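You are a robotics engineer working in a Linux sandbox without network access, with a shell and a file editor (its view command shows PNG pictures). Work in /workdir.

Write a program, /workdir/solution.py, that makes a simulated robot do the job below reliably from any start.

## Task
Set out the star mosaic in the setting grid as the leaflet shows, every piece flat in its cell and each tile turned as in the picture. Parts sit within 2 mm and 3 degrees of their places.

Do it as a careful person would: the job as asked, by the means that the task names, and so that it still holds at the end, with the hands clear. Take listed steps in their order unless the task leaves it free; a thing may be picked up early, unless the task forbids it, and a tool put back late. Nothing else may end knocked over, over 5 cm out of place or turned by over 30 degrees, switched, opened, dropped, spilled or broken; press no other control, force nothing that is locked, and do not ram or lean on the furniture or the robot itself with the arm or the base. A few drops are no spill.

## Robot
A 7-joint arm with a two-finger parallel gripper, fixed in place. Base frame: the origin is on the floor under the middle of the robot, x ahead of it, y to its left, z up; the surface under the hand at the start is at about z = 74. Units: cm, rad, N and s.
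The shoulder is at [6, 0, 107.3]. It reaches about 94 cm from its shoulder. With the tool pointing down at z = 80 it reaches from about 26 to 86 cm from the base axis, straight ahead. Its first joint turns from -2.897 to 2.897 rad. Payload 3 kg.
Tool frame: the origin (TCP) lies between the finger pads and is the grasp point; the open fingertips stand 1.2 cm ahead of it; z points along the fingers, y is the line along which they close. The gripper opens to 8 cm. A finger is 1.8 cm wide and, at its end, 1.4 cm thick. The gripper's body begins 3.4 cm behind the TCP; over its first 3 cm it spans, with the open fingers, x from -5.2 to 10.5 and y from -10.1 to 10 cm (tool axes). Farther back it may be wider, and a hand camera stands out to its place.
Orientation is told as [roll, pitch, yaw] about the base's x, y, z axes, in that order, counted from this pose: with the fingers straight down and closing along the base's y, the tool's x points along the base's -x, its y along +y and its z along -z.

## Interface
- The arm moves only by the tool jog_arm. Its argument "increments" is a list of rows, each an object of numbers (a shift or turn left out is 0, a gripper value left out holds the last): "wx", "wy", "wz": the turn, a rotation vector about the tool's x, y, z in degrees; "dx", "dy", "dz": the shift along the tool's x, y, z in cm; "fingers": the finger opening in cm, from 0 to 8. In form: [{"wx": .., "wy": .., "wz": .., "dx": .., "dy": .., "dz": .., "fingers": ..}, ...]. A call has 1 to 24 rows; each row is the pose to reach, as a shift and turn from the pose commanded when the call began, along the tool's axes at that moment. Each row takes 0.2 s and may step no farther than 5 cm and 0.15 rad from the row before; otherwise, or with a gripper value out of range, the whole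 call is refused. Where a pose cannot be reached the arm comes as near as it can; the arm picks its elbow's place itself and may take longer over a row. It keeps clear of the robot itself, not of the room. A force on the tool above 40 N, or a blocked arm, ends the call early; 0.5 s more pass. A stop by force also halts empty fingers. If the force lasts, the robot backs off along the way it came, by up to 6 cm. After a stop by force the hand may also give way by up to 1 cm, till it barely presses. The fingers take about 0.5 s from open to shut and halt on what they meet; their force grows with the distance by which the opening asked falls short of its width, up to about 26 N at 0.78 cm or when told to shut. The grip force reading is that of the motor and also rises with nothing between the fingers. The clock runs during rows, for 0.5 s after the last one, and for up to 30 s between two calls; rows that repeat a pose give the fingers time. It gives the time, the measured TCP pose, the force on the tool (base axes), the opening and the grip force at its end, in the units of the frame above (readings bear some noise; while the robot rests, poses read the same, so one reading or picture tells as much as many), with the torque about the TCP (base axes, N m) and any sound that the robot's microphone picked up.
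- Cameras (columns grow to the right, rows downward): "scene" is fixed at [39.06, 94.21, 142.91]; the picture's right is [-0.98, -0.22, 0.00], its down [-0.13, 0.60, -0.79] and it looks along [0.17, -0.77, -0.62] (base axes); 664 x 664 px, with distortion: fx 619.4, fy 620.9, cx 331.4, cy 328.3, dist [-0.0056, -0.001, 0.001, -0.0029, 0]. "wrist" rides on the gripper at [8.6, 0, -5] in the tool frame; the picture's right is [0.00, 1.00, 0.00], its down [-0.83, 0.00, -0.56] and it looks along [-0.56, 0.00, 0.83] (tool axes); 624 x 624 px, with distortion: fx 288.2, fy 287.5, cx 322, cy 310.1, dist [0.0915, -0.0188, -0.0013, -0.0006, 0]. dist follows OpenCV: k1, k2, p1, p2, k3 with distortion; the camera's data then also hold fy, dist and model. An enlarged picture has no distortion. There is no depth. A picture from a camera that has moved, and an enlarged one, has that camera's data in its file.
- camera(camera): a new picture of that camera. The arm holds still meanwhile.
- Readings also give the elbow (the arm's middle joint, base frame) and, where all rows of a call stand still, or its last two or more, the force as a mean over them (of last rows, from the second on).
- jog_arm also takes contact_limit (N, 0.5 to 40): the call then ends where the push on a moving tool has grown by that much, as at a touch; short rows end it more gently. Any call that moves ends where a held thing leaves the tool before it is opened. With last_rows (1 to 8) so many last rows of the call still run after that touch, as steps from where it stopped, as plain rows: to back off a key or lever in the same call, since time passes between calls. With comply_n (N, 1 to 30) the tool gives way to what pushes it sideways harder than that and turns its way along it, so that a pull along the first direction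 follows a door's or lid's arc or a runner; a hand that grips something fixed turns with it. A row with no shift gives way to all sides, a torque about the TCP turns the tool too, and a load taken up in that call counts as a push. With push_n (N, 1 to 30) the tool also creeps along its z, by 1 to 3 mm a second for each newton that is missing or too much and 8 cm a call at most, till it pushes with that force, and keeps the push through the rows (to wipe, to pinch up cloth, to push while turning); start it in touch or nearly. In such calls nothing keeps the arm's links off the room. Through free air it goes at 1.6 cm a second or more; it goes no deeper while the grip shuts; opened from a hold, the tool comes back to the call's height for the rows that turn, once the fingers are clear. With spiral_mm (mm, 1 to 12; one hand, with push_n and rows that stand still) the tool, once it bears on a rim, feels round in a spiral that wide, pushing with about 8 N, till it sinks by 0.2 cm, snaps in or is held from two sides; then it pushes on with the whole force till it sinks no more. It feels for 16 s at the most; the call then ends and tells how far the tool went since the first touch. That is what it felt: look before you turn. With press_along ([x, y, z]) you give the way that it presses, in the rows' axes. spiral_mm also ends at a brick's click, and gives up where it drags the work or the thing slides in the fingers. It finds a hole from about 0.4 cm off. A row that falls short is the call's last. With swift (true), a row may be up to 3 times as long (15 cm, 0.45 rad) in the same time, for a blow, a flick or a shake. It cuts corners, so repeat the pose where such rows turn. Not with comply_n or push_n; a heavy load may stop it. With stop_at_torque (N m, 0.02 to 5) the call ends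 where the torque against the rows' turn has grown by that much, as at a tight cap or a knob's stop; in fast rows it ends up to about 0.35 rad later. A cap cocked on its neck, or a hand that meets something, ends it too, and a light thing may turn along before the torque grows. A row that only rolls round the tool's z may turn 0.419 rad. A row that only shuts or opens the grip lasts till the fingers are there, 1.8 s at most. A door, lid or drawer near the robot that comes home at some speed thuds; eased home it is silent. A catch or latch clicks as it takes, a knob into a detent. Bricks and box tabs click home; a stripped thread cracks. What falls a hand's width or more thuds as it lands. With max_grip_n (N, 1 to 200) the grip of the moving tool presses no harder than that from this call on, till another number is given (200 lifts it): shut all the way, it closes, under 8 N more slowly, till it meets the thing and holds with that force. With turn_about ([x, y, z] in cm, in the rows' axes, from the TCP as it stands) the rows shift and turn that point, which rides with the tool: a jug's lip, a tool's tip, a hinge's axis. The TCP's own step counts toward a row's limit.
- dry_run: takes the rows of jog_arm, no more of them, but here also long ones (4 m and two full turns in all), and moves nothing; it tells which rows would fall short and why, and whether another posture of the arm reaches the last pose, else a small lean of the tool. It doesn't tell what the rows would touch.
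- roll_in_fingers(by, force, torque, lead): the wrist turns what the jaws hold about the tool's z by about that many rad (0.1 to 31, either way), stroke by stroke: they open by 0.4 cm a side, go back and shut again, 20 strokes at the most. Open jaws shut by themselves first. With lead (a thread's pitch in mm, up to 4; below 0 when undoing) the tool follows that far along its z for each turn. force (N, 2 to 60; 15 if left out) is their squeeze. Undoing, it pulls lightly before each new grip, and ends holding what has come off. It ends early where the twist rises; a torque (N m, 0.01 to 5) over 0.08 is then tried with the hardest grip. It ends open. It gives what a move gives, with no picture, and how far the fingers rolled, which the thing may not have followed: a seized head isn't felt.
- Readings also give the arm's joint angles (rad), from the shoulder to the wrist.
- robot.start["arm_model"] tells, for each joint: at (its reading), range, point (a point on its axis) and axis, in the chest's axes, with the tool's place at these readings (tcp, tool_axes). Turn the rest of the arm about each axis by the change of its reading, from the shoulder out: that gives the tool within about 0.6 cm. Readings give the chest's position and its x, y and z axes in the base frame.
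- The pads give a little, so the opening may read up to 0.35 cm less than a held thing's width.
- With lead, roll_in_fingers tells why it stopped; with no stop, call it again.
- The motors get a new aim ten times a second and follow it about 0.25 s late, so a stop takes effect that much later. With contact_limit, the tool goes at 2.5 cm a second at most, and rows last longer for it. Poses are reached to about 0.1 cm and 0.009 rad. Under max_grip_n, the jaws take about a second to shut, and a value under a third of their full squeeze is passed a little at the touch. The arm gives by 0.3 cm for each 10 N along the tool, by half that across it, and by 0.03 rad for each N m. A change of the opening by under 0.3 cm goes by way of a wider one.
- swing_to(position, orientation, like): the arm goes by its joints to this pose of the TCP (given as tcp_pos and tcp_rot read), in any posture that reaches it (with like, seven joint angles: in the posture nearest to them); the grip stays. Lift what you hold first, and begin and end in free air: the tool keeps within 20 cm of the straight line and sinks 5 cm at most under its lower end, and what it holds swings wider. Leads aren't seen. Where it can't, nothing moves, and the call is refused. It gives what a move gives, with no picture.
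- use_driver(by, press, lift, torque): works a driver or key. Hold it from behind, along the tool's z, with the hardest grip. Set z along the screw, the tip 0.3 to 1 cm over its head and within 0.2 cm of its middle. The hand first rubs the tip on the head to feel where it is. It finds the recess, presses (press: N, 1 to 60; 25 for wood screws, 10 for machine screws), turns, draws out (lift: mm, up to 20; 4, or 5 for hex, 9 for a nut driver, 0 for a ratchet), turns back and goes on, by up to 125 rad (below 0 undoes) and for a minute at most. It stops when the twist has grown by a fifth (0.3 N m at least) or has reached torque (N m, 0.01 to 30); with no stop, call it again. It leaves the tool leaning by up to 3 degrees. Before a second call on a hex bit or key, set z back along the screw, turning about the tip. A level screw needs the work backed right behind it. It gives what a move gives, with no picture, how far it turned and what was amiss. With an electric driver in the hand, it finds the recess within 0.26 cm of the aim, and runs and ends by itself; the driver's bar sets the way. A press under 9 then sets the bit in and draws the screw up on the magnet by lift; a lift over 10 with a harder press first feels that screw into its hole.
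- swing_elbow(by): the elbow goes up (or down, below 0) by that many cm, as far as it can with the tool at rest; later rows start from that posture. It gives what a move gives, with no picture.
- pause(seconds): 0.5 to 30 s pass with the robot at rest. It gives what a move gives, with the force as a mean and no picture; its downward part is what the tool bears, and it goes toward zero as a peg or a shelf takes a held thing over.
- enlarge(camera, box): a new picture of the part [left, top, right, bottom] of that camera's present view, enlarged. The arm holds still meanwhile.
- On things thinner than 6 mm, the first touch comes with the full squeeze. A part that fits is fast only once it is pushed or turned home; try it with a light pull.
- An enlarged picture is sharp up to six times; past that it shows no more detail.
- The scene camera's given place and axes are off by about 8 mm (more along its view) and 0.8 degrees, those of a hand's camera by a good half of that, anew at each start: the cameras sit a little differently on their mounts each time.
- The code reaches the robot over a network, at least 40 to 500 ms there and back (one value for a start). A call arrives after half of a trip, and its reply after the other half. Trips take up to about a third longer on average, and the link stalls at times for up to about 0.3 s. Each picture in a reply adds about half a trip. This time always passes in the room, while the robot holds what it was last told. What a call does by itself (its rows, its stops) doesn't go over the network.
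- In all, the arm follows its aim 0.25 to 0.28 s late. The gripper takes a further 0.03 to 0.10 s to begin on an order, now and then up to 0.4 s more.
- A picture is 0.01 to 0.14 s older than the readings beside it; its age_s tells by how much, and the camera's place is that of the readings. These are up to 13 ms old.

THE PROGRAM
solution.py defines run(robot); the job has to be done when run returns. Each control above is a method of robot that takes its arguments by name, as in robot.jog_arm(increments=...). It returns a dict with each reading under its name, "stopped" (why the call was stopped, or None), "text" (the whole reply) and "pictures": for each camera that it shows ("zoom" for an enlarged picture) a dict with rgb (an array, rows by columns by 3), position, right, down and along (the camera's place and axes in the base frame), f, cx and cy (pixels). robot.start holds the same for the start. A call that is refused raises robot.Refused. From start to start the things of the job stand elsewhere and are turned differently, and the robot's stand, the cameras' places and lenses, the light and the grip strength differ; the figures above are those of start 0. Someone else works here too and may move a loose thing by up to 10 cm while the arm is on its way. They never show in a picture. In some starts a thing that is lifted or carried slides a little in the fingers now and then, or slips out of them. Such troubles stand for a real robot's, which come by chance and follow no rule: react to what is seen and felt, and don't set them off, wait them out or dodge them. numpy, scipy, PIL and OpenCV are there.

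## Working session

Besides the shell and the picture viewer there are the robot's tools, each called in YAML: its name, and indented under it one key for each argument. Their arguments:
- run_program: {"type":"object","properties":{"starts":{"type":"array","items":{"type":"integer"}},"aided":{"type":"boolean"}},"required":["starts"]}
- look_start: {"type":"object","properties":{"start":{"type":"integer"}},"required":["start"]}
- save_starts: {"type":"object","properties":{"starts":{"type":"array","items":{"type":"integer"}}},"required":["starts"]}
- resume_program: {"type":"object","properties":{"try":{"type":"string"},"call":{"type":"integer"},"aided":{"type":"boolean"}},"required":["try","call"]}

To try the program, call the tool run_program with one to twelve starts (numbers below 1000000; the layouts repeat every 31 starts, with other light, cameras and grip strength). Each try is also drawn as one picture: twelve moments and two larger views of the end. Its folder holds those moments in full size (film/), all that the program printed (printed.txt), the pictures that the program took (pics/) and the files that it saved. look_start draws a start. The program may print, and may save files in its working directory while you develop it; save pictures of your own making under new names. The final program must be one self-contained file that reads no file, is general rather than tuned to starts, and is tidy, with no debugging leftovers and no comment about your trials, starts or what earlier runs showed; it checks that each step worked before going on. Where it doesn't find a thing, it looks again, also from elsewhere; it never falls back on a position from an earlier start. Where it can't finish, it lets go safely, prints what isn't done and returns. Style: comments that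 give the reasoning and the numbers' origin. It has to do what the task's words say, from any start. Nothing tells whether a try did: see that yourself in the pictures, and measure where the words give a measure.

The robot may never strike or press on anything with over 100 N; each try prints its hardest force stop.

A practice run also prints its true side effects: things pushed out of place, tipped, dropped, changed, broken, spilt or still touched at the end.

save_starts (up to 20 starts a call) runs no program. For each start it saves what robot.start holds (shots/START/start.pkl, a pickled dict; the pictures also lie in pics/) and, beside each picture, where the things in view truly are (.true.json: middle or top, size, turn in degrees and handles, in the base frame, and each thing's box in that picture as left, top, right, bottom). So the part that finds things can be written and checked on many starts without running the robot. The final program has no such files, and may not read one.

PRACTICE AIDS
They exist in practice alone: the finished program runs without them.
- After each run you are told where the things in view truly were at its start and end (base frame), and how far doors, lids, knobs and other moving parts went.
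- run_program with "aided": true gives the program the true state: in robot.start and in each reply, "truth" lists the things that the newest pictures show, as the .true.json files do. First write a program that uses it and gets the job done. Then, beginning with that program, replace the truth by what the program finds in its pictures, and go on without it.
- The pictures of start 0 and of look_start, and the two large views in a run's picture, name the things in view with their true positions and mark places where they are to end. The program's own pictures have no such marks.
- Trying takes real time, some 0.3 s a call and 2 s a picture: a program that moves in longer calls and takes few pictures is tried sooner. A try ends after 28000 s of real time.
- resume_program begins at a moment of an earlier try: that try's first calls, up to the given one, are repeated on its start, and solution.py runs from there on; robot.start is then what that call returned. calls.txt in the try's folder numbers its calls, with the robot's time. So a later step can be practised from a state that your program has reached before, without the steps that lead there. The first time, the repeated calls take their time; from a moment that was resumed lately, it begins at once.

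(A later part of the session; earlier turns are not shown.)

View /workdir/tmp/a.png

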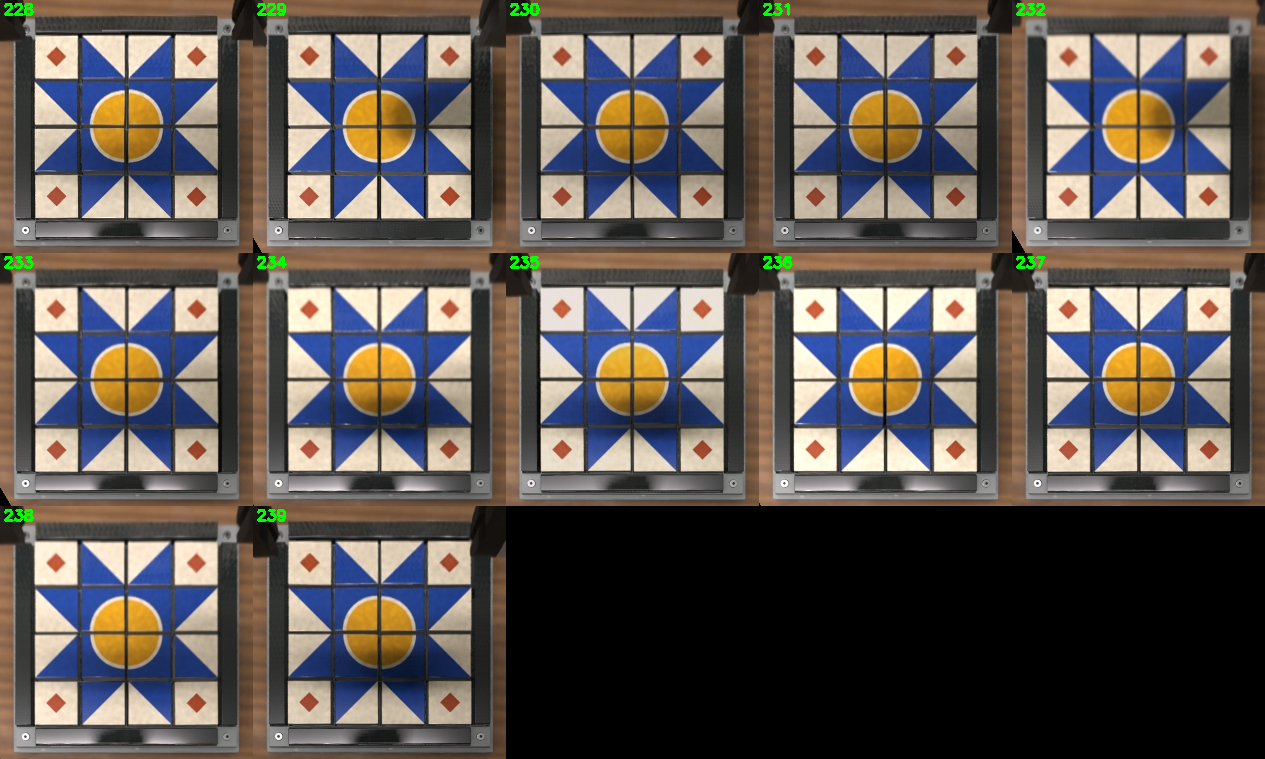

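```bash
cd /workdir && sed -n 1,520p solution.py
```

```text
"""Sets out the star mosaic in the setting grid, step by step as the leaflet shows.

The hand camera is first calibrated on the grid's four screws and the grid's height is
felt. Each piece is then looked at from close by, pinched by its top few millimetres (so
that the fingertips stay above the pieces already set), measured in the hand, lowered into
its cell, let go, and checked by sight and by touch. Pieces that the upright hand cannot
reach or grip are first slid or carried to a free spot. Units are cm, rad and N; poses are
4 x 4 matrices.
"""
import itertools
from collections import namedtuple

import cv2
import numpy as np
from scipy import fft, ndimage
from scipy.optimize import least_squares, linprog
from scipy.spatial.transform import Rotation

# The pieces and the grid, measured in enlarged pictures and by touch. A piece's frame
# lies in the middle of its top face, the grid's frame in the middle of its cells' floor.
THICK = 1.0
ROUNDING = 0.12                   # the radius of a piece's edges
HALF = {"sun": (2.4, 2.4), "point": (2.4, 2.4), "diamond": (2.4, 2.4), "strip": (10.2, 0.9)}
COUNTS = {"sun": 4, "point": 8, "diamond": 4, "strip": 4}
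SAME_TURNS = {"sun": (0,), "point": (0,), "diamond": (0, 1, 2, 3), "strip": (0, 2)}
SUN_DISC, SUN_RING = 3.47, 3.87   # radii about the tile's (+, +) corner
DIAMOND = 1.07                    # half the red diamond's diagonal
PITCH = 5.2                       # from rib to rib
RIM = 11.5                        # from the grid's middle to its screws and strip channels
GRID_HALF = 13.1
PLATE = 0.8                       # the cells' floor above the table
RIB = 0.5                         # wedge-shaped, so a cell catches a piece 0.17 off
SCREW = 0.58                      # the screw heads above the cells' floor

# The leaflet: an A3 card that leans back by 30 degrees on a stand.
CARD_HEIGHT, CARD_LEAN = 26.5, np.radians(30)
BOX_DEPTH, BOX_HEIGHT = 11.0, 7.0   # the stock boxes' room, behind the card's foot
TABLE = 74.0                        # as the robot's description gives it; felt exactly later

# The hand (tool axes): the fingers from the robot's description, the rest from pictures.
TIP = 1.2                         # fingertips ahead of the TCP
FINGER_WIDE, FINGER_THICK = 1.8, 1.4
HAND_BOXES = (((-2.2, 2.2), (-10.3, 10.3), (-9.5, -3.4)),     # the fingers' rail
              ((-5.3, 3.2), (-3.0, 3.0), (-10.0, -5.0)),      # its middle
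              ((3.2, 10.5), (-2.5, 2.5), (-9.0, -4.0)),       # camera
              ((-7.5, 4.5), (-7.5, 7.5), (-15.0, -11.0)))     # wrist
DOWN = np.diag([-1.0, 1.0, -1.0, 1.0])                        # the tool at zero angles


class Setback(Exception):
    """A step that didn't work and may be tried anew."""


class Trouble(Exception):
    """Something that keeps the job from going on."""


# ---------------------------------------------------------------- geometry

def pose(at=(0, 0, 0), turn=(0, 0, 0)):
    """The pose with this position and rotation vector."""
    matrix = np.eye(4)
    matrix[:3, :3] = Rotation.from_rotvec(turn).as_matrix()
    matrix[:3, 3] = at
    return matrix


def flat(at, yaw=0.0):
    return pose(at, (0, 0, yaw))


def levelled(matrix):
    return flat(matrix[:3, 3], yaw_of(matrix))


def raised(matrix, height):
    return pose((0, 0, height)) @ matrix


def inverse(matrix):
    return np.linalg.inv(matrix)


def place_points(matrix, points):
    return np.asarray(points, float) @ matrix[:3, :3].T + matrix[:3, 3]


def turn_of(matrix):
    return Rotation.from_matrix(matrix[:3, :3]).as_rotvec()


def yaw_of(matrix):
    return np.arctan2(matrix[1, 0] - matrix[0, 1], matrix[0, 0] + matrix[1, 1])


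def tilt_of(matrix):
    return np.arccos(min(1.0, abs(matrix[2, 2])))


def wrap(angle):
    return (angle + np.pi) % (2 * np.pi) - np.pi


def apart(a, b):
    """The level distance between two poses."""
    return np.hypot(*(a[:2, 3] - b[:2, 3]))


def part_way(start, end, share):
    rest = inverse(start) @ end
    return start @ pose(share * rest[:3, 3], share * turn_of(rest))


def box_points(spans, step=np.inf):
    """Points that fill a box, no farther apart than step (its corners by default)."""
    axes = [np.linspace(a, b, max(2, int(np.ceil((b - a) / step)) + 1)) for a, b in spans]
    return np.stack(np.meshgrid(*axes, indexing="ij"), -1).reshape(-1, 3)


def ramp(value, zero, one):
    return np.clip((value - zero) / (one - zero), 0, 1)


class Piece:
    """A tile or strip. The (+, +) corner is a sun's middle and a point's blue corner."""

    def __init__(self, kind, where, score=0.0, failures=0, doubts=0):
        self.kind, self.pose, self.score = kind, where, score
        self.failures = failures   # grasps and looks that came to nothing
        self.doubts = doubts       # grows with each look that should have shown it and did not

    def points(self, step=np.inf):
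        a, b = HALF[self.kind]
        return place_points(self.pose, box_points(((-a, a), (-b, b), (-THICK, 0)), step))

    def top_at(self, points, margin):
        """The height of the top face at these points, or -inf beside it."""
        normal, middle = self.pose[:3, 2], self.pose[:3, 3]
        level = points[..., :2] - middle[:2]
        rise = -(level @ normal[:2]) / normal[2]
        local = level @ self.pose[:2, :2] + rise[..., None] * self.pose[2, :2]
        over = np.all(np.abs(local) < np.add(HALF[self.kind], margin), -1)
        return np.where(over, middle[2] + rise, -np.inf)


Slot = namedtuple("Slot", "name kind pose")


def mosaic(grid):
    """The places of the pieces, in the order of the leaflet's steps.

    Each step is one piece, repeated in quarter turns about the middle. The suns meet in
    the middle; each point has its blue corner at a corner of the block of suns.
    """
    inner, outer = PITCH / 2, 1.5 * PITCH
    steps = ((2, "sun", inner, inner, 2), (3, "point", outer, inner, 1),
             (4, "point", outer, -inner, 2), (5, "diamond", outer, outer, 0),
             (6, "strip", RIM, 0, 1))
    return [Slot(f"step {step}, {kind} {n + 1}", kind,
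                 grid @ flat((0, 0, 0), n * np.pi / 2) @ flat((x, y, THICK), turn * np.pi / 2))
            for step, kind, x, y, turn in steps for n in range(4)]


def misfit(found, wanted, kind):
    """How far a piece is from a pose: level shift, turn, and its corners' worst height."""
    offset = inverse(wanted) @ found
    turn = min(abs(wrap(yaw_of(offset) - n * np.pi / 2)) for n in SAME_TURNS[kind])
    rise = abs(offset[2, 3]) + np.abs(offset[2, :2]) @ HALF[kind]
    return np.hypot(*offset[:2, 3]), turn, rise


# ---------------------------------------------------------------- pictures

def camera_pose(picture):
    axes = np.array([picture[name] for name in ("right", "down", "along")], float).T
    return pose(picture["position"], Rotation.from_matrix(axes).as_rotvec())


# The hand camera as the robot's description states it, in tool axes.
STATED_MOUNT = pose((8.6, 0, -5.12), Rotation.from_euler("xyz", (-34.2, 0, 90), True).as_rotvec())


class View:
    """A picture, the pose it was taken from, and which of its pixels show the table."""

    def __init__(self, picture, gap=None):
        self.raw, self.gap, self.stated = picture["rgb"], gap, camera_pose(picture)
        self.tool = self.stated @ inverse(STATED_MOUNT)
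        self.focal = np.array([picture["f"], picture.get("fy", picture["f"])], float)
        self.centre = np.array([picture["cx"], picture["cy"]]) - 0.5   # from pixel edges to middles
        self.dist = picture.get("dist", np.zeros(5))
        self.correct(np.eye(4), 1.0)

    def correct(self, mount, balance):
        """Applies the camera's error on its mount and a colour balance."""
        self.camera, self.rgb = self.stated @ mount, (self.raw * balance).astype(np.float32)
        self.clear = np.zeros(self.raw.shape[:2], np.uint8)
        self.clear[2:-2, 2:-2] = 1
        if self.gap is not None:
            self.hide_hand(self.gap)

    def project(self, points, camera=None):
        """The pixels of points; those far outside the field of view go to -1000."""
        local = place_points(inverse(self.camera if camera is None else camera), points)
        depth = np.maximum(local[..., 2], 1e-3)
        x, y = local[..., 0] / depth, local[..., 1] / depth
        r2 = x * x + y * y
        k1, k2, p1, p2, k3 = self.dist
        radial = 1 + r2 * (k1 + r2 * (k2 + r2 * k3))
        bent = np.stack([x * radial + 2 * p1 * x * y + p2 * (r2 + 2 * x * x),
                         y * radial + p1 * (r2 + 2 * y * y) + 2 * p2 * x * y], -1)
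        return np.where(r2[..., None] < 3.5, bent * self.focal + self.centre, -1000.0)

    def hide(self, points):
        """Marks the pixels that the convex hull of these points covers."""
        pixels = self.project(points)
        pixels = pixels[pixels[:, 0] != -1000.0]
        if len(pixels) > 2:
            cv2.fillConvexPoly(self.clear, cv2.convexHull(np.int32(pixels)), 0)

    def hide_hand(self, gap):
        for side in (-1, 1):
            pad = ((-1.0, 1.0), (gap / 2 + 0.03, gap / 2 + 1.55), (-1.0, TIP + 0.1))
            root = ((-1.3, 1.3), (gap / 2 + 0.2, gap / 2 + 3.0), (-3.6, -2.2))
            neck = ((-1.1, 1.1), (gap / 2 + 0.1, gap / 2 + 1.8), (-1.0, -0.6))
            for boxes in ((pad,), (neck, root)):
                corners = np.vstack([box_points(box) for box in boxes]) * (1, side, 1)
                self.hide(place_points(self.tool, corners))
        self.hide(place_points(self.tool, box_points(((-3, 2.2), (-10, 10), (-7, -3.3)), 1.0)))

    def sample(self, pixels, image=None):
        """The colours at a 2-D array of pixels, and whether each is in clear view."""
        pixels = pixels.astype(np.float32)
        colours = cv2.remap(self.rgb if image is None else image, pixels, None, cv2.INTER_LINEAR)
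        return colours, cv2.remap(self.clear, pixels, None, cv2.INTER_NEAREST) > 0


class Map:
    """A view as seen from straight above: the plane of a frame, to scale.

    Rows run along the frame's x and columns along its y.
    """

    def __init__(self, view, frame, half, scale):
        self.frame, self.scale = frame, scale
        self.middle = np.round(np.multiply(half, scale) * np.ones(2)).astype(int)
        index = np.stack(np.indices(2 * self.middle + 1), -1)
        self.points = self.point(index)
        # Smoothing first keeps fine grain from folding into the coarser map.
        distance = np.linalg.norm(view.camera[:3, 3] - frame[:3, 3])
        blur = 0.35 * view.focal[0] / distance / scale
        image = cv2.GaussianBlur(view.rgb, (0, 0), blur) if blur > 0.5 else view.rgb
        self.rgb, self.seen = view.sample(view.project(self.points), image)
        self.light = self.rgb.mean(-1) + 2
        red, green, blue = np.moveaxis(self.rgb + 2, -1, 0)
        self.warm, self.red = (red - blue) / (red + blue), (red - green) / (red + green)

    def point(self, index):
        level = (np.asarray(index) - self.middle) / self.scale
        return level @ self.frame[:3, :2].T + self.frame[:3, 3]

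    def stencil(self, radius, yaw):
        """The x and y of a template's pixels, in a frame turned by yaw against the map's."""
        count = int(np.ceil(radius * self.scale))
        u, v = (np.indices((2 * count + 1,) * 2) - count) / self.scale
        return u * np.cos(yaw) + v * np.sin(yaw), v * np.cos(yaw) - u * np.sin(yaw)


def correlator(image, radius):
    """A function that slides a centred template (up to this radius) over the image."""
    shape = [fft.next_fast_len(size + 2 * radius + 1, True) for size in image.shape]
    spectrum = fft.rfft2(image.astype(np.float32), shape)

    def correlate(template):
        start = template.shape[0] // 2
        product = spectrum * fft.rfft2(template[::-1, ::-1].astype(np.float32), shape)
        whole = fft.irfft2(product, shape)
        return whole[start:start + image.shape[0], start:start + image.shape[1]]
    return correlate


def unit_sum(weights):
    return weights / weights.sum()


# ---------------------------------------------------------------- the grid and the leaflet

def find_grid(view, frame, half, yaws):
    """The likeliest pose of the empty grid in a frame's plane, and its score (0 to 1).

    It is told by its colour (a grey square on wood) and by its dark lines together.
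    """
    top = Map(view, frame, half, 4.0)
    shade = np.log(top.light)
    lines = cv2.morphologyEx(shade, cv2.MORPH_BLACKHAT, np.ones((5, 5), np.uint8))
    inside = ndimage.binary_erosion(top.seen, iterations=2)
    radius = 23.0
    lines_at = correlator(ramp(lines, 0.02, 0.2) * inside, int(radius * top.scale))
    # Under any colour cast the wood is warmer than the grid by about 0.35.
    grey = (0.2 - np.clip(top.warm, -0.15, 0.5)) / 0.35
    grey_at = correlator(grey * top.seen, int(radius * top.scale))
    best = (-1.0, frame)
    for yaw in yaws:
        x, y = top.stencil(radius, yaw)
        out = np.maximum(abs(x), abs(y))
        off_rib = np.minimum(*(abs((v + PITCH / 2) % PITCH - PITCH / 2) for v in (x, y)))
        field = out < 2 * PITCH + 0.5
        ribs = unit_sum(field * ramp(off_rib, 0.45, 0.1)) - unit_sum(field * (off_rib > 0.8))
        square = unit_sum(out < GRID_HALF) - unit_sum(abs(out - GRID_HALF - 1.5) < 1.2)
        score = np.sqrt(np.clip(lines_at(ribs), 0, 1) * np.clip(grey_at(square), 0, 1))
        index = np.unravel_index(score.argmax(), score.shape)
        if score[index] > best[0]:
            best = (score[index], flat(top.point(index), yaw_of(frame) + yaw))
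    return best


def screw_points(grid):
    return place_points(grid, [(x, y, SCREW) for x in (-RIM, RIM) for y in (-RIM, RIM)])


def find_screw(view, point, radius):
    """The pixel of the dark socket in a screw's head near this point, or None."""
    top = Map(view, flat(point), radius + 0.7, 50.0)
    if not top.seen.all():
        return None
    shade, blob = np.log(top.light), 0
    for size in (0.13 * top.scale, 0.2 * top.scale):
        xx, yy, xy = (ndimage.gaussian_filter(shade, size, order) * size ** 2
                      for order in ((2, 0), (0, 2), (1, 1)))
        blob = blob + np.maximum(xx * yy - xy ** 2, 0) * (xx > 0)
    blob[np.linalg.norm(top.points - point, axis=-1) > radius] = 0
    index = np.unravel_index(blob.argmax(), blob.shape)
    if blob[index] < 3e-4:
        return None
    return view.project(top.point(ndimage.center_of_mass(np.maximum(blob - 0.8 * blob[index], 0))))


def sight_screws(views, grids, radius):
    """The screws that each view shows within radius of where its grid has them."""
    return [(v, s, pixel) for v, (view, grid) in enumerate(zip(views, grids))
            for s, point in enumerate(screw_points(grid))
            if (pixel := find_screw(view, point, radius)) is not None]


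def calibrate(views, sights, grid, floor=None):
    """The hand camera's true place on its mount and the grid's pose, from sights of the screws.

    A sight is (view number, screw number, pixel). Upright views cannot tell the camera's
    height on the hand from the grid's height: a felt floor settles that. Also returns
    each sight's error in pixels.
    """
    def unpack(x):
        return pose(x[:3], x[3:6]), grid @ flat(x[6:9], x[9])

    def pixel_errors(x):
        mount, found = unpack(x)
        screws = screw_points(found)
        return np.array([views[v].project(screws[s], views[v].stated @ mount) - pixel
                         for v, s, pixel in sights]).reshape(-1, 2)

    def residuals(x):
        # A sight is good to 0.2 px, the mount as stated to 0.6 cm and 0.012 rad.
        height = 0.0 if floor is None else (grid[2, 3] + x[8] - floor) / 0.005
        return np.r_[(pixel_errors(x) * trust[:, None]).ravel() / 0.2,
                     x[:6] / np.repeat((0.6, 0.012), 3), height]

    x, trust = np.zeros(10), np.ones(len(sights))
    for outlier in (4.0, 2.0, 1.0, 0.5, 0.5, 0.5):
        x = least_squares(residuals, x, x_scale="jac").x
        errors = np.linalg.norm(pixel_errors(x), axis=1)
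        trust = 1 / (1 + (errors / outlier) ** 2)
    return (*unpack(x), errors)


def find_card(view, table):
    """The middle of the leaflet's foot (x pointing behind it) and half its width, or None.

    table is the grid's frame at the table's height; the card stands beyond the grid.
    """
    # The map begins 2 beyond the grid, whose rim is nearly as pale as the card.
    top = Map(view, table @ pose((GRID_HALF + 11, 0, 0)), (9, 36), 6.0)
    white = top.seen & (abs(top.warm) < 0.16) & (top.light > 1.15 * np.median(top.light[:8]))
    # Tiles are narrower than 8 cm, so only the card's blank lower margin holds such a line.
    white = cv2.morphologyEx(white.astype(np.uint8), cv2.MORPH_OPEN,
                             np.ones((2, int(8 * top.scale) | 1), np.uint8))
    columns = np.flatnonzero(white.any(0))
    if len(columns) < 30 * top.scale:
        return None
    rows = white[:, columns].argmax(0).astype(float)
    middle = abs(columns - np.median(columns)) < 15 * top.scale
    line = least_squares(lambda k: k[0] * columns[middle] + k[1] - rows[middle],
                         (0.0, np.median(rows)), loss="cauchy").x
    foot = columns[abs(np.polyval(line, columns) - rows) < 0.7 * top.scale]
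    ends = top.point([(np.polyval(line, c), c) for c in (foot.min(), foot.max())])
    along = ends[1] - ends[0]
    if not 41 < np.linalg.norm(along) < 46:   # A3 is 42 wide; less means that an end is hidden
        return None
    return flat(ends.mean(0), np.arctan2(-along[0], along[1])), np.linalg.norm(along) / 2


# ---------------------------------------------------------------- the pieces

# Colours as they come out once the picture is balanced on the grid's grey.
GREY = 130.0
BLUE, ORANGE, CREAM, RED = np.array([(40, 62, 125), (181, 130, 35), (205, 192, 172), (154, 69, 43)])
ANY, LIGHTER = np.zeros(3), np.ones(3)

# How freely a fit may shift and turn a piece, along and about the piece's own axes.
LYING = np.array([1, 1, 1e-4, 1e-5, 1e-5, 0.3])
SUNK = np.array([0.03, 0.03, 1, 1e-5, 1e-5, 0.01])
FREE = np.array([1, 1, 1, 0.2, 0.2, 0.3])


def colour_classes(top):
    """How much each pixel of a map looks like each glaze, from 0 to 1.

    Balanced, warm is 0.3 on wood, 0 on the grid, 0.1 on cream, 0.7 on orange and -0.5 on
    blue; red is 0.15 on wood and 0.37 on red. Cream is 2.2 times as light as wood, the
    grid 1.4 times and a strip 0.4 times. The limits leave room for shadow and glare.
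    """
    wood = top.seen & (abs(top.warm - 0.3) < 0.08) & (top.red < 0.2)
    grey = top.seen & (abs(top.warm) < 0.04)
    levels = np.r_[top.light[wood], top.light[grey] / 1.4]
    light = top.light / (np.median(levels) if len(levels) else GREY / 1.4)
    neutral = ramp(top.warm, 0.22, 0.15) * ramp(top.warm, -0.2, -0.1)
    tinted = np.maximum(ramp(top.warm, 0.015, 0.055), ramp(light, 1.7, 2.0))
    yellowish = ramp(top.warm, 0.38, 0.5) * ramp(top.red, 0.3, 0.25)
    classes = {"blue": ramp(top.warm, -0.06, -0.22),
               "orange": yellowish * ramp(light, 0.5, 0.8),
               "red": ramp(top.red, 0.18, 0.26),
               "cream": neutral * tinted * ramp(light, 0.9, 1.25),
               "black": neutral * (0.45 + 0.55 * ramp(light, 0.95, 0.65))}
    return {name: share * top.seen for name, share in classes.items()}


def pattern(kind, x, y):
    """Where a piece shows which glaze, and a band just round it."""
    a, b = HALF[kind]
    out = np.maximum(abs(x) - a, abs(y) - b)
    face = ramp(out, 0.0, -0.25)
    if kind == "sun":
        radius = np.hypot(x - a, y - b)
        parts = {"orange": radius < SUN_DISC - 0.1, "blue": radius > SUN_RING + 0.1}
    elif kind == "point":
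        parts = {"blue": x + y > 0.15, "cream": x + y < -0.15}
    elif kind == "diamond":
        parts = {"red": abs(x) + abs(y) < DIAMOND - 0.15, "cream": abs(x) + abs(y) > DIAMOND + 0.2}
    else:
        parts = {"black": True}
    # A strip's side is as black as its top, so the band keeps farther off.
    near = 0.6 if kind == "strip" else 0.15
    band = (out > near) & (out < near + 0.6)
    return {name: face * part for name, part in parts.items()}, band


def spot_pieces(view, frame, half, kinds):
    """Pieces whose top lies near a frame's plane, by their patterns; good to about 0.3 cm."""
    top = Map(view, frame, half, 4.0)
    radius = int(13 * top.scale)
    shares = {name: correlator(share, radius) for name, share in colour_classes(top).items()}
    found = []
    for kind in kinds:
        period = 2 * np.pi / len(SAME_TURNS[kind])
        yaws = np.arange(0, period, np.radians(2.5 if kind == "strip" else 7.5))
        scores = np.ones((len(yaws), *top.seen.shape), np.float32)
        for score, yaw in zip(scores, yaws):
            parts, band = pattern(kind, *top.stencil(np.hypot(*HALF[kind]) + 1.6, yaw))
            # A glaze should end at the outline, and for a strip that is all there is to go by.
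            outside = (0.9 if kind == "strip" else 0.35) * unit_sum(band)
            for name, part in parts.items():
                score *= np.clip(shares[name](unit_sum(part) - outside), 0, 1) ** (1 / len(parts))
        peaks = (scores == ndimage.maximum_filter(scores, 9, mode="wrap")) & (scores > 0.4)
        found += [Piece(kind, flat(top.point((row, column)), yaw_of(frame) + yaws[turn]),
                        scores[turn, row, column]) for turn, row, column in np.argwhere(peaks)]
    return found


def overlap(a, b):
    """Whether two finds claim the same room, so that only one of them can be true.

    Strips may lie across each other, and a clear find may lie on a piece of another kind.
    """
    under, top = sorted((a, b), key=lambda piece: piece.pose[2, 3])
    crossed = a.kind == b.kind == "strip" and misfit(a.pose, b.pose, a.kind)[1] > 0.2
    stacked = a.kind != b.kind and top.score > 0.7 and (top.pose - under.pose)[2, 3] > 0.3
    tops = (a.top_at(b.pose[:3, 3], 0.6), b.top_at(a.pose[:3, 3], 0.6))
    return np.isfinite(tops).any() and not crossed and not stacked


def same_piece(a, b, within):
    shift, turn, _ = misfit(a.pose, b.pose, a.kind)
    return a.kind == b.kind and shift < within and turn < 0.15


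def distinct(pieces):
    """The pieces, best first, without those that overlap a better one."""
    kept = []
    for piece in sorted(pieces, key=lambda piece: -piece.score):
        if not any(overlap(piece, other) for other in kept):
            kept.append(piece)
    return kept


def edges(kind, eye, backlit=False):
    """Points on the edges that an eye sees, all in the piece's frame.

    Returns the points, their tangents, the change of colour towards the tangent's left
    (zero where any will do) and the number of the edge each lies on: 0 to 3 are the
    outline, 1 and 3 being a strip's ends.
    """
    a, b = HALF[kind]
    lines = []

    def line(start, end, z, change):
        start, end = np.r_[start, z], np.r_[end, z]
        length = np.linalg.norm(end - start)
        count = int(np.clip(length / 0.25, 8, 36))
        share = np.linspace(0.25 / length, 1 - 0.25 / length, count)[:, None]
        tangents = np.tile((end - start) / length, (count, 1))
        lines.append((start + share * (end - start), tangents, change))
```

```bash
cd /workdir && sed -n 760,1360p solution.py | cut -c1-110 | head -c 29500
```

```text
        return [pose(x[:3], x[3:6]) @ upright((0, 0, 0), x[6])
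                for x in first + shares[:, None] * change]

    def rows(self, poses):
        names = ("dx", "dy", "dz", "wx", "wy", "wz")
        return [dict(zip(names, np.r_[offset[:3, 3], np.degrees(turn_of(offset))].tolist()))
                for offset in inverse(self.aim) @ np.array(poses)]

    def can_pass(self, stations):
        """Whether the robot itself finds the way through these poses within reach."""
        for turn in (0.5, 0.8, 1.2, 2.0):
            poses = [p for start, end in zip([self.aim] + stations, stations)
                     for p in self.glide(start, end, 30 * turn, turn, eased=False)]
            if len(poses) <= 24:
                break
        try:
            return "would fall short" not in self.robot.dry_run(increments=self.rows(poses))
        except self.robot.Refused:
            return False

    def follow(self, poses, fingers=None, **options):
        """Runs through poses. Returns whether a touch ended that, under a contact limit."""
        for first in range(0, len(poses), 24):
            part = poses[first:first + 24]
            rows = self.rows(part)
            if fingers is not None:
                rows[0]["fingers"] = float(np.clip(fingers, 0, 8))
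            try:
                reply = self.robot.jog_arm(increments=rows, **options)
            except self.robot.Refused as refusal:
                raise Setback(f"a move was refused: {refusal}")
            self.read(reply)
            stopped = reply["stopped"]
            if stopped and "row's line" in stopped:
                way = part[-1][:3, 3] - self.aim[:3, 3]
                share = (self.tool[:3, 3] - self.aim[:3, 3]) @ way / (way @ way + 1e-9)
                self.aim = part_way(self.aim, part[-1], np.clip(share, -0.5, 1.5))
                return True
            if stopped or "out of reach" in reply["text"]:
                self.aim = self.tool
                raise Setback(stopped or "a pose was out of reach")
            self.aim = part[-1]
        return False

    def move(self, target, step=2.0, fingers=None):
        self.follow(self.glide(self.aim, target, step), fingers)

    def feel(self, target, limit=3.0):
        """Creeps to a pose, or till it touches; 0.1 a row keeps the overshoot to a few newtons."""
        return self.follow(self.glide(self.aim, target, 0.1, eased=False), contact_limit=limit)

    def drag(self, shift):
        """Shifts the fingertips sideways while they bear down with 4 N on what they touch."""
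        poses = self.glide(self.aim, pose(shift) @ self.aim, SLIDE / 21.5, eased=False)
        self.follow([self.aim] * 2 + poses, push_n=4, press_along=(-self.aim[2, :3]).tolist())
        self.aim = self.tool

    def set_fingers(self, gap):
        self.follow([self.aim] * 2, gap)

    def take_bearings(self):
        """Draws aim towards the reading, in free air. Every stop leaves it a little unsure.

        Friction alone holds the tool up to 0.3 off its aim, so less is only partly believed.
        """
        far = np.linalg.norm((self.tool - self.aim)[:3, 3]) > 0.35
        self.aim = part_way(self.aim, self.tool, 0.9 if far else 0.25)

    def is_twisted(self):
        """Whether the elbow has gone far to a side, or the forearm has rolled over."""
        return abs(self.joints[2]) > 1.0 or abs(self.joints[4]) > 1.5

    def unwind(self, target):
        """Swings the empty hand to an upright pose, in the arm's plain elbow-up posture."""
        like = np.array([self.bearing(target), 0.2, 0, 2.1, 0, 0.8, -self.wrist_turn(target)])
        try:
            self.read(self.robot.swing_to(position=target[:3, 3].tolist(), like=like.tolist(),
                                          orientation=[0.0, 0.0, float(yaw_of(target @ DOWN))]))
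        except self.robot.Refused as refusal:
            raise Setback(f"a swing was refused: {refusal}")
        self.aim = self.tool


# ---------------------------------------------------------------- what is known of the table

def box_edges(spans, step):
    points = box_points(spans, step)
    return points[np.sum((points == points.min(0)) | (points == points.max(0)), 1) >= 2]


BODY = np.vstack([box_edges(box, 1.0) for box in HAND_BOXES])


def fingertips(gap):
    spans = ((-FINGER_WIDE / 2, FINGER_WIDE / 2), (gap / 2, gap / 2 + FINGER_THICK), (TIP, TIP))
    tip = box_points(spans, 0.5)
    return np.unique(np.vstack([tip, tip * (1, -1, 1)]), axis=0)


def slid_to(where, eye, height):
    """A pose moved along an eye's line of sight to another height."""
    sight = where[:3, 3] - eye[:3, 3]
    return pose(sight * (height - where[2, 3]) / sight[2]) @ where


def is_near(piece, view):
    """Within 25 a tile looks 2 px wider for each cm that it lies higher, and is seldom missed."""
    return np.linalg.norm((piece.pose - view.camera)[:3, 3]) < 25


def lookalikes(find, eye, height):
    """Where a find may lie at this height. A strip's ends are hard to spot among other things."""
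    shifts = (0, -0.8, 0.8, -1.6, 1.6, -2.4, 2.4) if find.kind == "strip" else (0,)
    return [slid_to(find.pose @ pose((shift, 0, 0)), eye, height) for shift in shifts]


class Bench:
    """The grid, the leaflet, the loose pieces and those already set."""

    def __init__(self, grid, card, card_half):
        self.grid, self.card, self.card_half = grid, card, card_half
        self.table = grid[2, 3] - PLATE
        self.loose, self.seated = [], {}
        self.hints = []   # black bands that fit no lying strip, but may be one that has fallen

    def card_points(self):
        slope = box_points(((0, 0), (-self.card_half, self.card_half), (0, CARD_HEIGHT)), 2.0)
        slope[:, 0] = slope[:, 2] * np.tan(CARD_LEAN)
        return place_points(self.card, slope)

    def mark_spots(self):
        """Notes where pieces may be put down: the box round those found is surely table."""
        places = place_points(inverse(self.grid), [self.grid[:3, 3]] +
                              [piece.pose[:3, 3] for piece in self.loose if piece.score > 0.6])
        spans = (*zip(places.min(0)[:2], places.max(0)[:2]), (THICK - PLATE,) * 2)
        self.spots = place_points(self.grid, np.unique(box_points(spans, 1.5), axis=0))

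    def off_spots(self, where):
        return np.linalg.norm(self.spots - where[:3, 3], axis=1).min()

    def over_grid(self, points, margin):
        local = place_points(inverse(self.grid), points)
        return np.abs(local[..., :2]).max(-1) < GRID_HALF + margin

    def way_past_grid(self, points):
        """How far points beyond the grid have to go sideways to get past it, with 1.5 to spare."""
        ahead, aside, _ = place_points(inverse(self.grid), points).T
        way = GRID_HALF + 1.5 - max(aside.min(), -aside.max())
        return max(0.0, way) * (ahead.max() > GRID_HALF)

    def surface(self, points, margin, skip=()):
        """The height of whatever lies under these points, or within margin of them."""
        height = np.where(self.over_grid(points, margin), self.grid[2, 3] + RIB, self.table)
        for piece in [*self.loose, *self.seated.values()]:
            if piece not in skip:
                height = np.maximum(height, piece.top_at(points, margin))
        behind, along, _ = np.moveaxis(place_points(inverse(self.card), points), -1, 0)
        card = np.clip(behind / np.tan(CARD_LEAN), 0, CARD_HEIGHT)
        card = np.where(abs(along) < self.card_half + 0.7, card, 0)
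        return np.maximum(height, self.table + np.maximum(card, BOX_HEIGHT * (behind > BOX_DEPTH)))

    def room(self, tools, points, margin, skip=()):
        """How high points of the tool stay above everything, at each of these poses."""
        world = np.array([place_points(tool, points) for tool in tools])
        return np.min(world[..., 2] - self.surface(world, margin, skip), -1)

    def lies_flat(self, piece):
        return abs(piece.pose[2, 3] - self.table - THICK) < 0.1 and tilt_of(piece.pose) < 0.02

    def loose_of(self, kind):
        return [piece for piece in self.loose if piece.kind == kind]

    def seated_of(self, kind):
        return [piece for piece in self.seated.values() if piece.kind == kind]

    def misses(self, kind):
        return len(self.loose_of(kind) + self.seated_of(kind)) < COUNTS[kind]

    def is_credible(self, piece):
        """Ribs and shadows can look like a propped piece, so a faint one has to be missing."""
        known = [other for other in self.loose_of(piece.kind)
                 if self.lies_flat(other) and other.score > 0.75 and not other.doubts]
        missing = len(known + self.seated_of(piece.kind)) < COUNTS[piece.kind]
        return piece.doubts < 3 and (missing or self.lies_flat(piece) or piece.score > 0.8)

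    def pieces_at(self, points, margin):
        return {piece for piece in self.loose if np.isfinite(piece.top_at(points, margin)).any()}

    def forget(self, pieces):
        self.loose = [piece for piece in self.loose if piece not in pieces]

    def pieces_on(self, piece):
        return {other for other in self.pieces_at(piece.points(1.0), -0.2)
                if other.pose[2, 3] > piece.pose[2, 3] + 0.3}

    def rested(self, kind, where):
        """The lowest pose at this place in which a piece lies on top of all that is there."""
        a, b = HALF[kind]
        level, base = levelled(where), box_points(((-a, a), (-b, b), (1, 1)), 0.6)
        find = Piece(kind, where)
        itself = [piece for piece in self.loose_of(kind) if same_piece(piece, find, 3)
                  or overlap(piece, find) and apart(piece.pose, where) < 1.5]
        under = self.surface(place_points(level, base), -0.1, itself)
        plane = linprog((0, 0, 1), -base, -under, bounds=((-0.4, 0.4), (-0.4, 0.4), (None, None))).x
        return raised(level, plane[2] + THICK - where[2, 3]) @ pose(turn=(plane[1], -plane[0], 0))

    def measure(self, view, rough):
        """The exact pose of a find. A piece lies flat on the table unless something props it."""
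        lying = self.measure_level(view, rough, self.table + THICK)
        if lying.score > 0.75:
            return lying
        propped = self.measure_propped(view, rough)
        if is_near(rough, view):
            stacked = self.measure_level(view, rough, self.table + 2 * THICK)   # on what it hides
            propped = stacked if stacked.score > max(0.85, propped.score - 0.03) else propped
        return propped if propped.score > max(0.6, lying.score + 0.15) else lying

    def measure_level(self, view, rough, top):
        """A fit of a find as lying level beside the grid, with its top at this height.

        What was spotted may be the piece's side and shadow as well as its top. Among so many
        starts some fit by chance, so only a clear fit outdoes the first one.
        """
        fits, kind = [], rough.kind
        lightings = (False, True) if kind == "strip" and is_near(rough, view) else (False,)
        for backlit, depth in itertools.product(lightings, (0, THICK / 2, THICK)):
            for guess in lookalikes(rough, view.camera, top - depth):
                fit = Piece(kind, levelled(raised(guess, depth)))
                if not self.over_grid(fit.points(2.0), -0.5).any():
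                    fit = fit_piece(view, kind, fit.pose, LYING, backlit=backlit)
                if fit.score > 0.85:
                    return fit
                fits.append(fit)
        return fits[0]

    def measure_propped(self, view, rough):
        """The best fit of a find among the poses in which other things would hold it up."""
        def can_rest(where):
            # Between the ribs a piece may lie up to their height lower.
            sunk = 0.2 + RIB * self.over_grid(Piece(kind, where).points(2.0), 0).any()
            top = self.rested(kind, where)[2, 3]
            return top > self.table + THICK + 0.2 and -0.3 < top - where[2, 3] < sunk

        def settle(fit):
            lowered = slid_to(fit.pose, view.camera, self.rested(kind, fit.pose)[2, 3])
            return fit_piece(view, kind, self.rested(kind, lowered), LYING)

        kind, starts = rough.kind, [rough.pose]
        for height in self.table + np.arange(1.5, 3.1, 0.3):
            rests = (self.rested(kind, guess) for guess in lookalikes(rough, view.camera, height))
            starts += [raised(rest, height - rest[2, 3]) for rest in rests]
        fits = [fit_piece(view, kind, start, FREE) for start in starts if can_rest(start)]
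        # A tile whose side is taken for its top seems to float. A clear one is fitted anew.
        fits += [settle(fit) for fit in fits
                 if kind != "strip" and fit.score > 0.7 and not can_rest(fit.pose)]
        fits = [fit for fit in fits if fit.score > 0.5 and tilt_of(fit.pose) < 0.5
                and can_rest(fit.pose) and (kind != "strip" or looks_black(view, fit.pose))]
        if not fits:
            return Piece(kind, rough.pose)
        best = likeliest(fits)
        # One picture tells depth poorly. What lies under the piece tells it better.
        settled = settle(best)
        agrees = settled.score > best.score - 0.03 and abs((settled.pose - best.pose)[2, 3]) < 0.45
        return settled if agrees else best

    def scan(self, view, centre, half, on_grid=False):
        """Brings the loose pieces round a point up to date with a view. Returns those seen."""
        frame = flat((*centre[:2], self.table + THICK), yaw_of(self.grid))

        def in_view(piece):
            top = piece.points(1.2)
            top = top[top[:, 2] >= np.median(top[:, 2])]
            sight = view.camera[:3, 3] - piece.pose[:3, 3]
            return (np.all(np.abs((inverse(frame) @ piece.pose)[:2, 3]) < np.subtract(half, 2))
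                    and sight[2] > 0.45 * np.linalg.norm(sight)
                    and view.sample(view.project(top)[None])[1].mean() > 0.85)

        kinds = [kind for kind in HALF if len(self.seated_of(kind)) < COUNTS[kind]]
        finds = [find for find in spot_pieces(view, frame, half, kinds)
                 if not self.over_grid(find.pose[:3, 3], 0)
                 and (inverse(self.card) @ find.pose)[0, 3] < BOX_DEPTH]
        if on_grid:
            for piece in self.seated_of("strip"):
                view.hide(piece.points(2.0))   # black on black shows no edges
            finds += spot_pieces(view, raised(self.grid, RIB + THICK), GRID_HALF + 8, kinds)
        # Glare may hide a known piece's colours, but hardly its edges.
        known = [piece for piece in self.loose if in_view(piece)]
        finds = distinct([find for find in finds
                          if not self.is_seated(find, view) and not self.in_channel(find, view)])
        new = [self.measure(view, find) for find in finds
               if in_view(find) and not any(same_piece(find, piece, 0.4) for piece in known)]
        fits = [self.measure(view, piece) for piece in known]
        fits += [fit for fit in new if not self.in_channel(fit, view)]
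        fits = distinct([fit for fit in fits if fit.score > 0.5 and not self.is_seated(fit, view)])
        # A strip's middle lies between 0.5 (on the table) and 2.3 high (on the tiles).
        self.hints += [Piece("strip", slid_to(find.pose, view.camera, self.table + 1.4), find.score)
                       for find in finds
                       if find.kind == "strip" and not any(overlap(find, fit) for fit in fits)]
        for fit in fits:
            fit.failures = max([old.failures for old in self.loose_of(fit.kind)
                                if overlap(old, fit)], default=0)
        others = [old for old in self.loose if not any(overlap(old, fit) for fit in fits)]
        self.loose = fits + others
        for piece in set(others) & set(known):
            piece.doubts += is_near(piece, view) and not self.pieces_on(piece)
        self.loose = [piece for piece in self.loose if self.is_credible(piece)]
        return fits

    def scan_table(self, view, on_grid=False):
        """Scans a view from high up, so far ahead that the room beside the leaflet is covered."""
        self.scan(view, view.tool[:3, 3] + 7 * self.grid[:3, 0], (38, 32), on_grid)

    def is_seated(self, find, view):
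        """Whether a find is a seated piece. To one eye that may seem to lie higher than it does."""
        lowered = Piece(find.kind, slid_to(find.pose, view.camera, self.grid[2, 3] + THICK))
        return any(same_piece(lowered, piece, 0.6) for piece in self.seated.values())

    def in_channel(self, find, view):
        """Whether a find lies along a strip's channel, which in shadow looks the same if empty."""
        lowered = slid_to(find.pose, view.camera, self.grid[2, 3] + THICK)
        offsets = (inverse(slot.pose) @ lowered for slot in mosaic(self.grid)
                   if slot.kind == find.kind == "strip")
        return any(np.all(np.abs((*offset[:2, 3], offset[1, 0])) < (3.5, 1.1, 0.07))
                   for offset in offsets)


# ---------------------------------------------------------------- choosing grasps

# The hand meets a piece at the pose tool, its fingers open to gap, and takes it to the pose
# goal. The deed is to "set" it in its slot, or to "carry" or "slide" it to a handier spot.
Plan = namedtuple("Plan", "deed piece tool gap goal")

HOVER = 5.5       # from this high a tile and its neighbours are in view
PRESS_GAP = 0.5   # nearly shut: the fingertips press as one without squeezing each other
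# How deep the fingertips grip. Resting on the neighbours they then hold a piece level with
# the ribs' tops. The lesser depth gets hold of a piece that sits between ribs.
PINCHES = (0.6, 0.38)
CORNERS = tuple(itertools.product((-1, 1), repeat=2))


def width_of(piece):
    return 2 * HALF[piece.kind][1]


def quarters_of(piece):
    return (0, 2) if piece.kind == "strip" else range(4)


def grasp_pose(piece, quarter, offset, depth, share=1.0):
    """The tool across a piece, with this share of its tilt. The depth counts on the lower side.

    The hand camera is on the side of negative offsets.
    """
    spot = piece.pose @ flat((0, 0, 0), quarter * np.pi / 2) @ pose((offset, 0, 0))
    frame = part_way(levelled(spot), spot, share)
    drop = HALF[piece.kind][1] * abs(frame[:3, 2] @ spot[:3, 1])
    return frame @ upright((0, 0, TIP - depth - drop), 0)


def tool_at_goal(plan):
    return plan.goal @ inverse(plan.piece.pose) @ plan.tool


def ranked(entries):
    """The items of (cost, item) pairs, cheapest first."""
    return [item for _, item in sorted(entries, key=lambda entry: entry[0])]


def pressing_pose(piece, way, lean, yaw, corner):
    """The tool leaning this way, its lowest fingertip edge on a piece's near side or corner."""
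    tool = pose(turn=lean * level_way(way - np.pi / 2)) @ upright((0, 0, 0), yaw)
    tips = place_points(tool, fingertips(PRESS_GAP))
    lowest = tips[tips[:, 2] < tips[:, 2].min() + 0.05].mean(0)
    # The spot is 1.1 inside a tile's edge, and on a strip's middle line.
    spot = -level_way(way) @ piece.pose[:3, :3] * ((3, 0, 0) if piece.kind == "strip" else 1.3)
    if corner:
        # Drawn from half its thickness inside its edges, a piece still slides rather than tips.
        spot = np.r_[corner * np.subtract(HALF[piece.kind], THICK / 2), 0]
    return pose(place_points(piece.pose, spot) - lowest) @ tool


def level_way(angle):
    return np.array([np.cos(angle), np.sin(angle), 0.0])


class Planner:
    """Finds moves that the arm reaches and that leave room for fingers and hand."""

    def __init__(self, arm, bench, camera):
        self.arm, self.bench = arm, bench
        # A strip is held with one end right under the camera: only there is that end's outline
        # sharp, and 0.8 farther out it would leave the picture.
        self.strip_offset = camera[0, 3] + 0.1 - HALF["strip"][0]

    def hand_cost(self, tool, skip=()):
        """Infinite where the hand can't be; more than 0 where its body comes near something."""
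        room = self.bench.room([tool], BODY, 0.3, skip)[0] if self.arm.reaches(tool) else -1
        return np.inf if room < 0 else max(0.0, 2 - room)

    def way_cost(self, start, end):
        turn = self.arm.wrist_turn(start) - self.arm.wrist_turn(end)
        return 0.03 * apart(start, end) + 0.5 * abs(turn)

    def spare_over(self, where):
        return self.arm.spare_reach(upright(raised(where, TIP)[:3, 3], 0))

    def lookout(self, piece):
        """An upright pose that shows a piece whole; a strip from the side, with both its ends.

        Glare may hide a piece, so each doubt brings another side and a greater height.
        """
        lack = max(0.0, 2 - self.spare_over(piece.pose))
        height = HOVER + 3 * (piece.kind == "strip") + 2 * piece.doubts + lack
        at = piece.pose[:3, 3] - lack * level_way(self.arm.bearing(piece.pose)) + (0, 0, height)
        options = []
        for quarter, rise in itertools.product(quarters_of(piece), (0, 4, 8)):
            tool = raised(upright(at, yaw_of(piece.pose) + (quarter + 1) * np.pi / 2), rise)
            way = self.way_cost(self.arm.aim, tool)
            # The camera looks ahead, to a piece beyond reach, where the hand isn't turned.
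            cost = rise + lack * (1 - np.cos(self.arm.wrist_turn(tool))) / 2
            cost += self.hand_cost(tool) + (abs(way - 1) if piece.doubts else way)
            # From here the hand may have to come straight down to feel the piece.
            options.append((cost + 3 * np.isinf(self.hand_cost(raised(tool, TIP - height - rise))),
                            tool))
        return ranked(options)[0]

    def grasps(self, piece, offsets, depths=PINCHES, shares=(1.0,)):
        """All workable grasps at these offsets from a piece's middle, as (cost, tool, gap)."""
        if self.bench.pieces_on(piece):
            return
        # Play, margin and cost. Every third time a tight fit is left out, so a slide gets its turn.
        fits = [(1.2, 0.3, 0)] + [(0.8, 0.15, 2)] * (piece.failures % 3 < 2)
        choices = itertools.product(quarters_of(piece), offsets, depths, shares)
        for quarter, offset, depth, share in choices:
            tool = grasp_pose(piece, quarter, offset, depth, share)
            cost = self.hand_cost(tool) + 2 * self.way_cost(self.arm.aim, tool)
            if np.isinf(cost) or not self.arm.reaches(raised(tool, HOVER)):
                continue
            # After each failure another side of the piece is favoured.
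            cost += piece.failures * (3 + 2 * ((quarter + piece.failures) % 2))
            cost += 2 * abs(offset) / HALF[piece.kind][0] - 15 * depth - 4 * share
            for play, margin, tight in fits:
                gap = width_of(piece) + play
                if self.bench.room([tool], fingertips(gap), margin, [piece])[0] > 0.04:
                    yield cost + tight, tool, gap
                    break

    def direct(self, pieces, slot):
        """The best plan that takes one of these pieces straight to a slot, or None."""
        # Over the far channel the hand may have to lean away from the leaflet: 0.05 gains 0.5 cm.
        goals = [(slot.pose @ flat((0, 0, 0), turn * np.pi / 2) @ pose(turn=(lean, 0, 0)), lean)
                 for turn in SAME_TURNS[slot.kind]
                 for lean in ((0, -0.05, 0.05, -0.1, 0.1) if slot.kind == "strip" else (0,))]
        plans = []
        for piece in pieces:
            grasps = self.grasps(piece, (self.strip_offset if piece.kind == "strip" else 0.0,))
            for (cost, tool, gap), (goal, lean) in itertools.product(grasps, goals):
                plan = Plan("set", piece, tool, gap, goal)
                end = tool_at_goal(plan)
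                # With no neighbour under the fingers the piece goes right down.
                held_up = -min(0, *self.bench.room([end], fingertips(width_of(piece)), 0, [piece]))
                cost += self.hand_cost(raised(end, held_up), [piece]) + self.way_cost(tool, end)
                if np.isfinite(cost):
                    plans.append((cost + 1.5 * (held_up > 0.2) + 40 * abs(lean), plan))
        return next(iter(ranked(plans)), None)

    def first_passable(self, plans, lift):
        """The first of these plans whose way the robot itself finds within reach, or None."""
        for plan in itertools.islice(plans, 12):
            end = tool_at_goal(plan)
            if self.arm.can_pass([raised(plan.tool, HOVER), plan.tool, raised(end, lift), end]):
                return plan
        return None

    def carry(self, pieces):
        """The best plan that carries one of these pieces to a handier spot, or None."""
        grasps = []
        for piece in pieces:
            # The whole width of the fingers stays on the piece.
            offsets = np.linspace(-1, 1, 7) * (HALF[piece.kind][0] - 1.0)
            depths, shares = PINCHES, (1.0,)
            if not self.bench.lies_flat(piece):
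                # It may leave room only for a shallow pinch, or for a more upright hand.
                depths, shares = (*PINCHES, 0.25), (1.0, 0.6, 0.3, 0.0)
            for cost, tool, gap in self.grasps(piece, offsets, depths, shares):
                grasps.append((cost, (piece, tool, gap)))
        plans = (Plan("carry", piece, tool, gap, goal) for piece, tool, gap in ranked(grasps)[:12]
                 for goal in self.goals(piece, tool))
        return self.first_passable(plans, 3)

    def goals(self, piece, tool):
        """The best few spots, with finger room all round, for a piece that is held like this."""
        bench, held, goals = self.bench, inverse(piece.pose) @ tool, []
        for turn in (0.0, -0.4, 0.4, -0.8, 0.8, -1.57, 1.57):
            yaw = yaw_of(piece.pose) + turn
            patch = Piece(piece.kind, flat((0, 0, 0), yaw)).points(2.0)
            covered = bench.surface(bench.spots[:, None] + patch, 2.6, [piece]) > bench.table
            for spot in bench.spots[~covered.any(1)]:
                goal = flat(spot, yaw)
                spare = self.spare_over(goal)
                if spare > 2 and apart(goal, piece.pose) > 3:
                    # The outer 12 cm of the reach are kept free for pieces that are slid in.
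                    cost = self.way_cost(tool, goal @ held) + abs(turn) + 0.3 * max(0, 12 - spare)
                    goals.append((cost, goal))
        fitting = (goal for goal in ranked(goals) if self.hand_cost(goal @ held, [piece]) < np.inf)
        return itertools.islice(fitting, 0, 12, 4)

    def grips_at(self, piece, where):
        """For each grip of a piece lying here: its cost and the loose pieces in its way."""
        bench, tips = self.bench, fingertips(width_of(piece) + 1.2)
        there, lack = Piece(piece.kind, where), 2 * max(0.0, 2.5 - self.spare_over(where))
        # With no grip at all as yet, the next slide should at least have a free way.
        yield lack + 8 + 1.5 * bench.way_past_grid(there.points()), set()
        for quarter in quarters_of(piece):
            tool = grasp_pose(there, quarter, 0, PINCHES[1])
            if self.arm.reaches(tool) and bench.room([tool], tips, 0.6, bench.loose)[0] > 0:
                crowd = bench.pieces_at(place_points(tool, tips), 0.6)
                yield lack + self.hand_cost(tool, bench.loose), crowd

    def slide_goal(self, piece):
        """Where to slide a piece so that it can be gripped, and which pieces must go first."""
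        bench, points, on_it = self.bench, piece.points(0.8), self.bench.pieces_on(piece)
        # What is close by already does not bar a slide away from it.
        points = points[bench.surface(points, 0.5, [piece]) <= bench.table]
        places = [(-1.0, piece.pose, on_it)]
        for angle in yaw_of(piece.pose) + np.arange(24 * bench.lies_flat(piece)) * np.pi / 12:
            in_way = on_it
            for distance in range(1, SLIDE + 1):
                shift = distance * level_way(angle)
                goal = pose(shift) @ piece.pose
                # It stays near the known part of the table, or at least heads for it.
                strays = bench.off_spots(goal) > max(4, bench.off_spots(piece.pose) - distance / 2)
                if strays or np.any(bench.surface(points + shift, 0.5, bench.loose) > bench.table):
                    break
                in_way = in_way | bench.pieces_at(points + shift, 0.5)
                # A strip follows best along its length.
                across = abs(shift @ piece.pose[:3, 1]) * (piece.kind == "strip")
                places.append((0.1 * distance + 0.3 * across, goal, in_way))
        options = []
        for cost, goal, in_way in places:
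            for grip_cost, crowd in self.grips_at(piece, goal):
                first = (in_way | crowd) - {piece}
                options.append((cost + grip_cost + 1.5 * len(first), (goal, first)))
        return ranked(options)[0]

    def fetch(self, pieces):
        """A plan that makes one of these pieces handier, or else one that is in their way."""
        considered = set()
        while pieces:
            goals = {piece: self.slide_goal(piece) for piece in pieces}
            free = [(piece, goal) for piece, (goal, first) in goals.items()
                    if not first and goal is not piece.pose]
            # At the very end of the reach, or by the leaflet, only a corner may be within reach.
            plan = self.slide(free) or self.carry(pieces) or self.slide(free, CORNERS)
            if plan:
                return plan
            considered.update(pieces)
            pieces 
```

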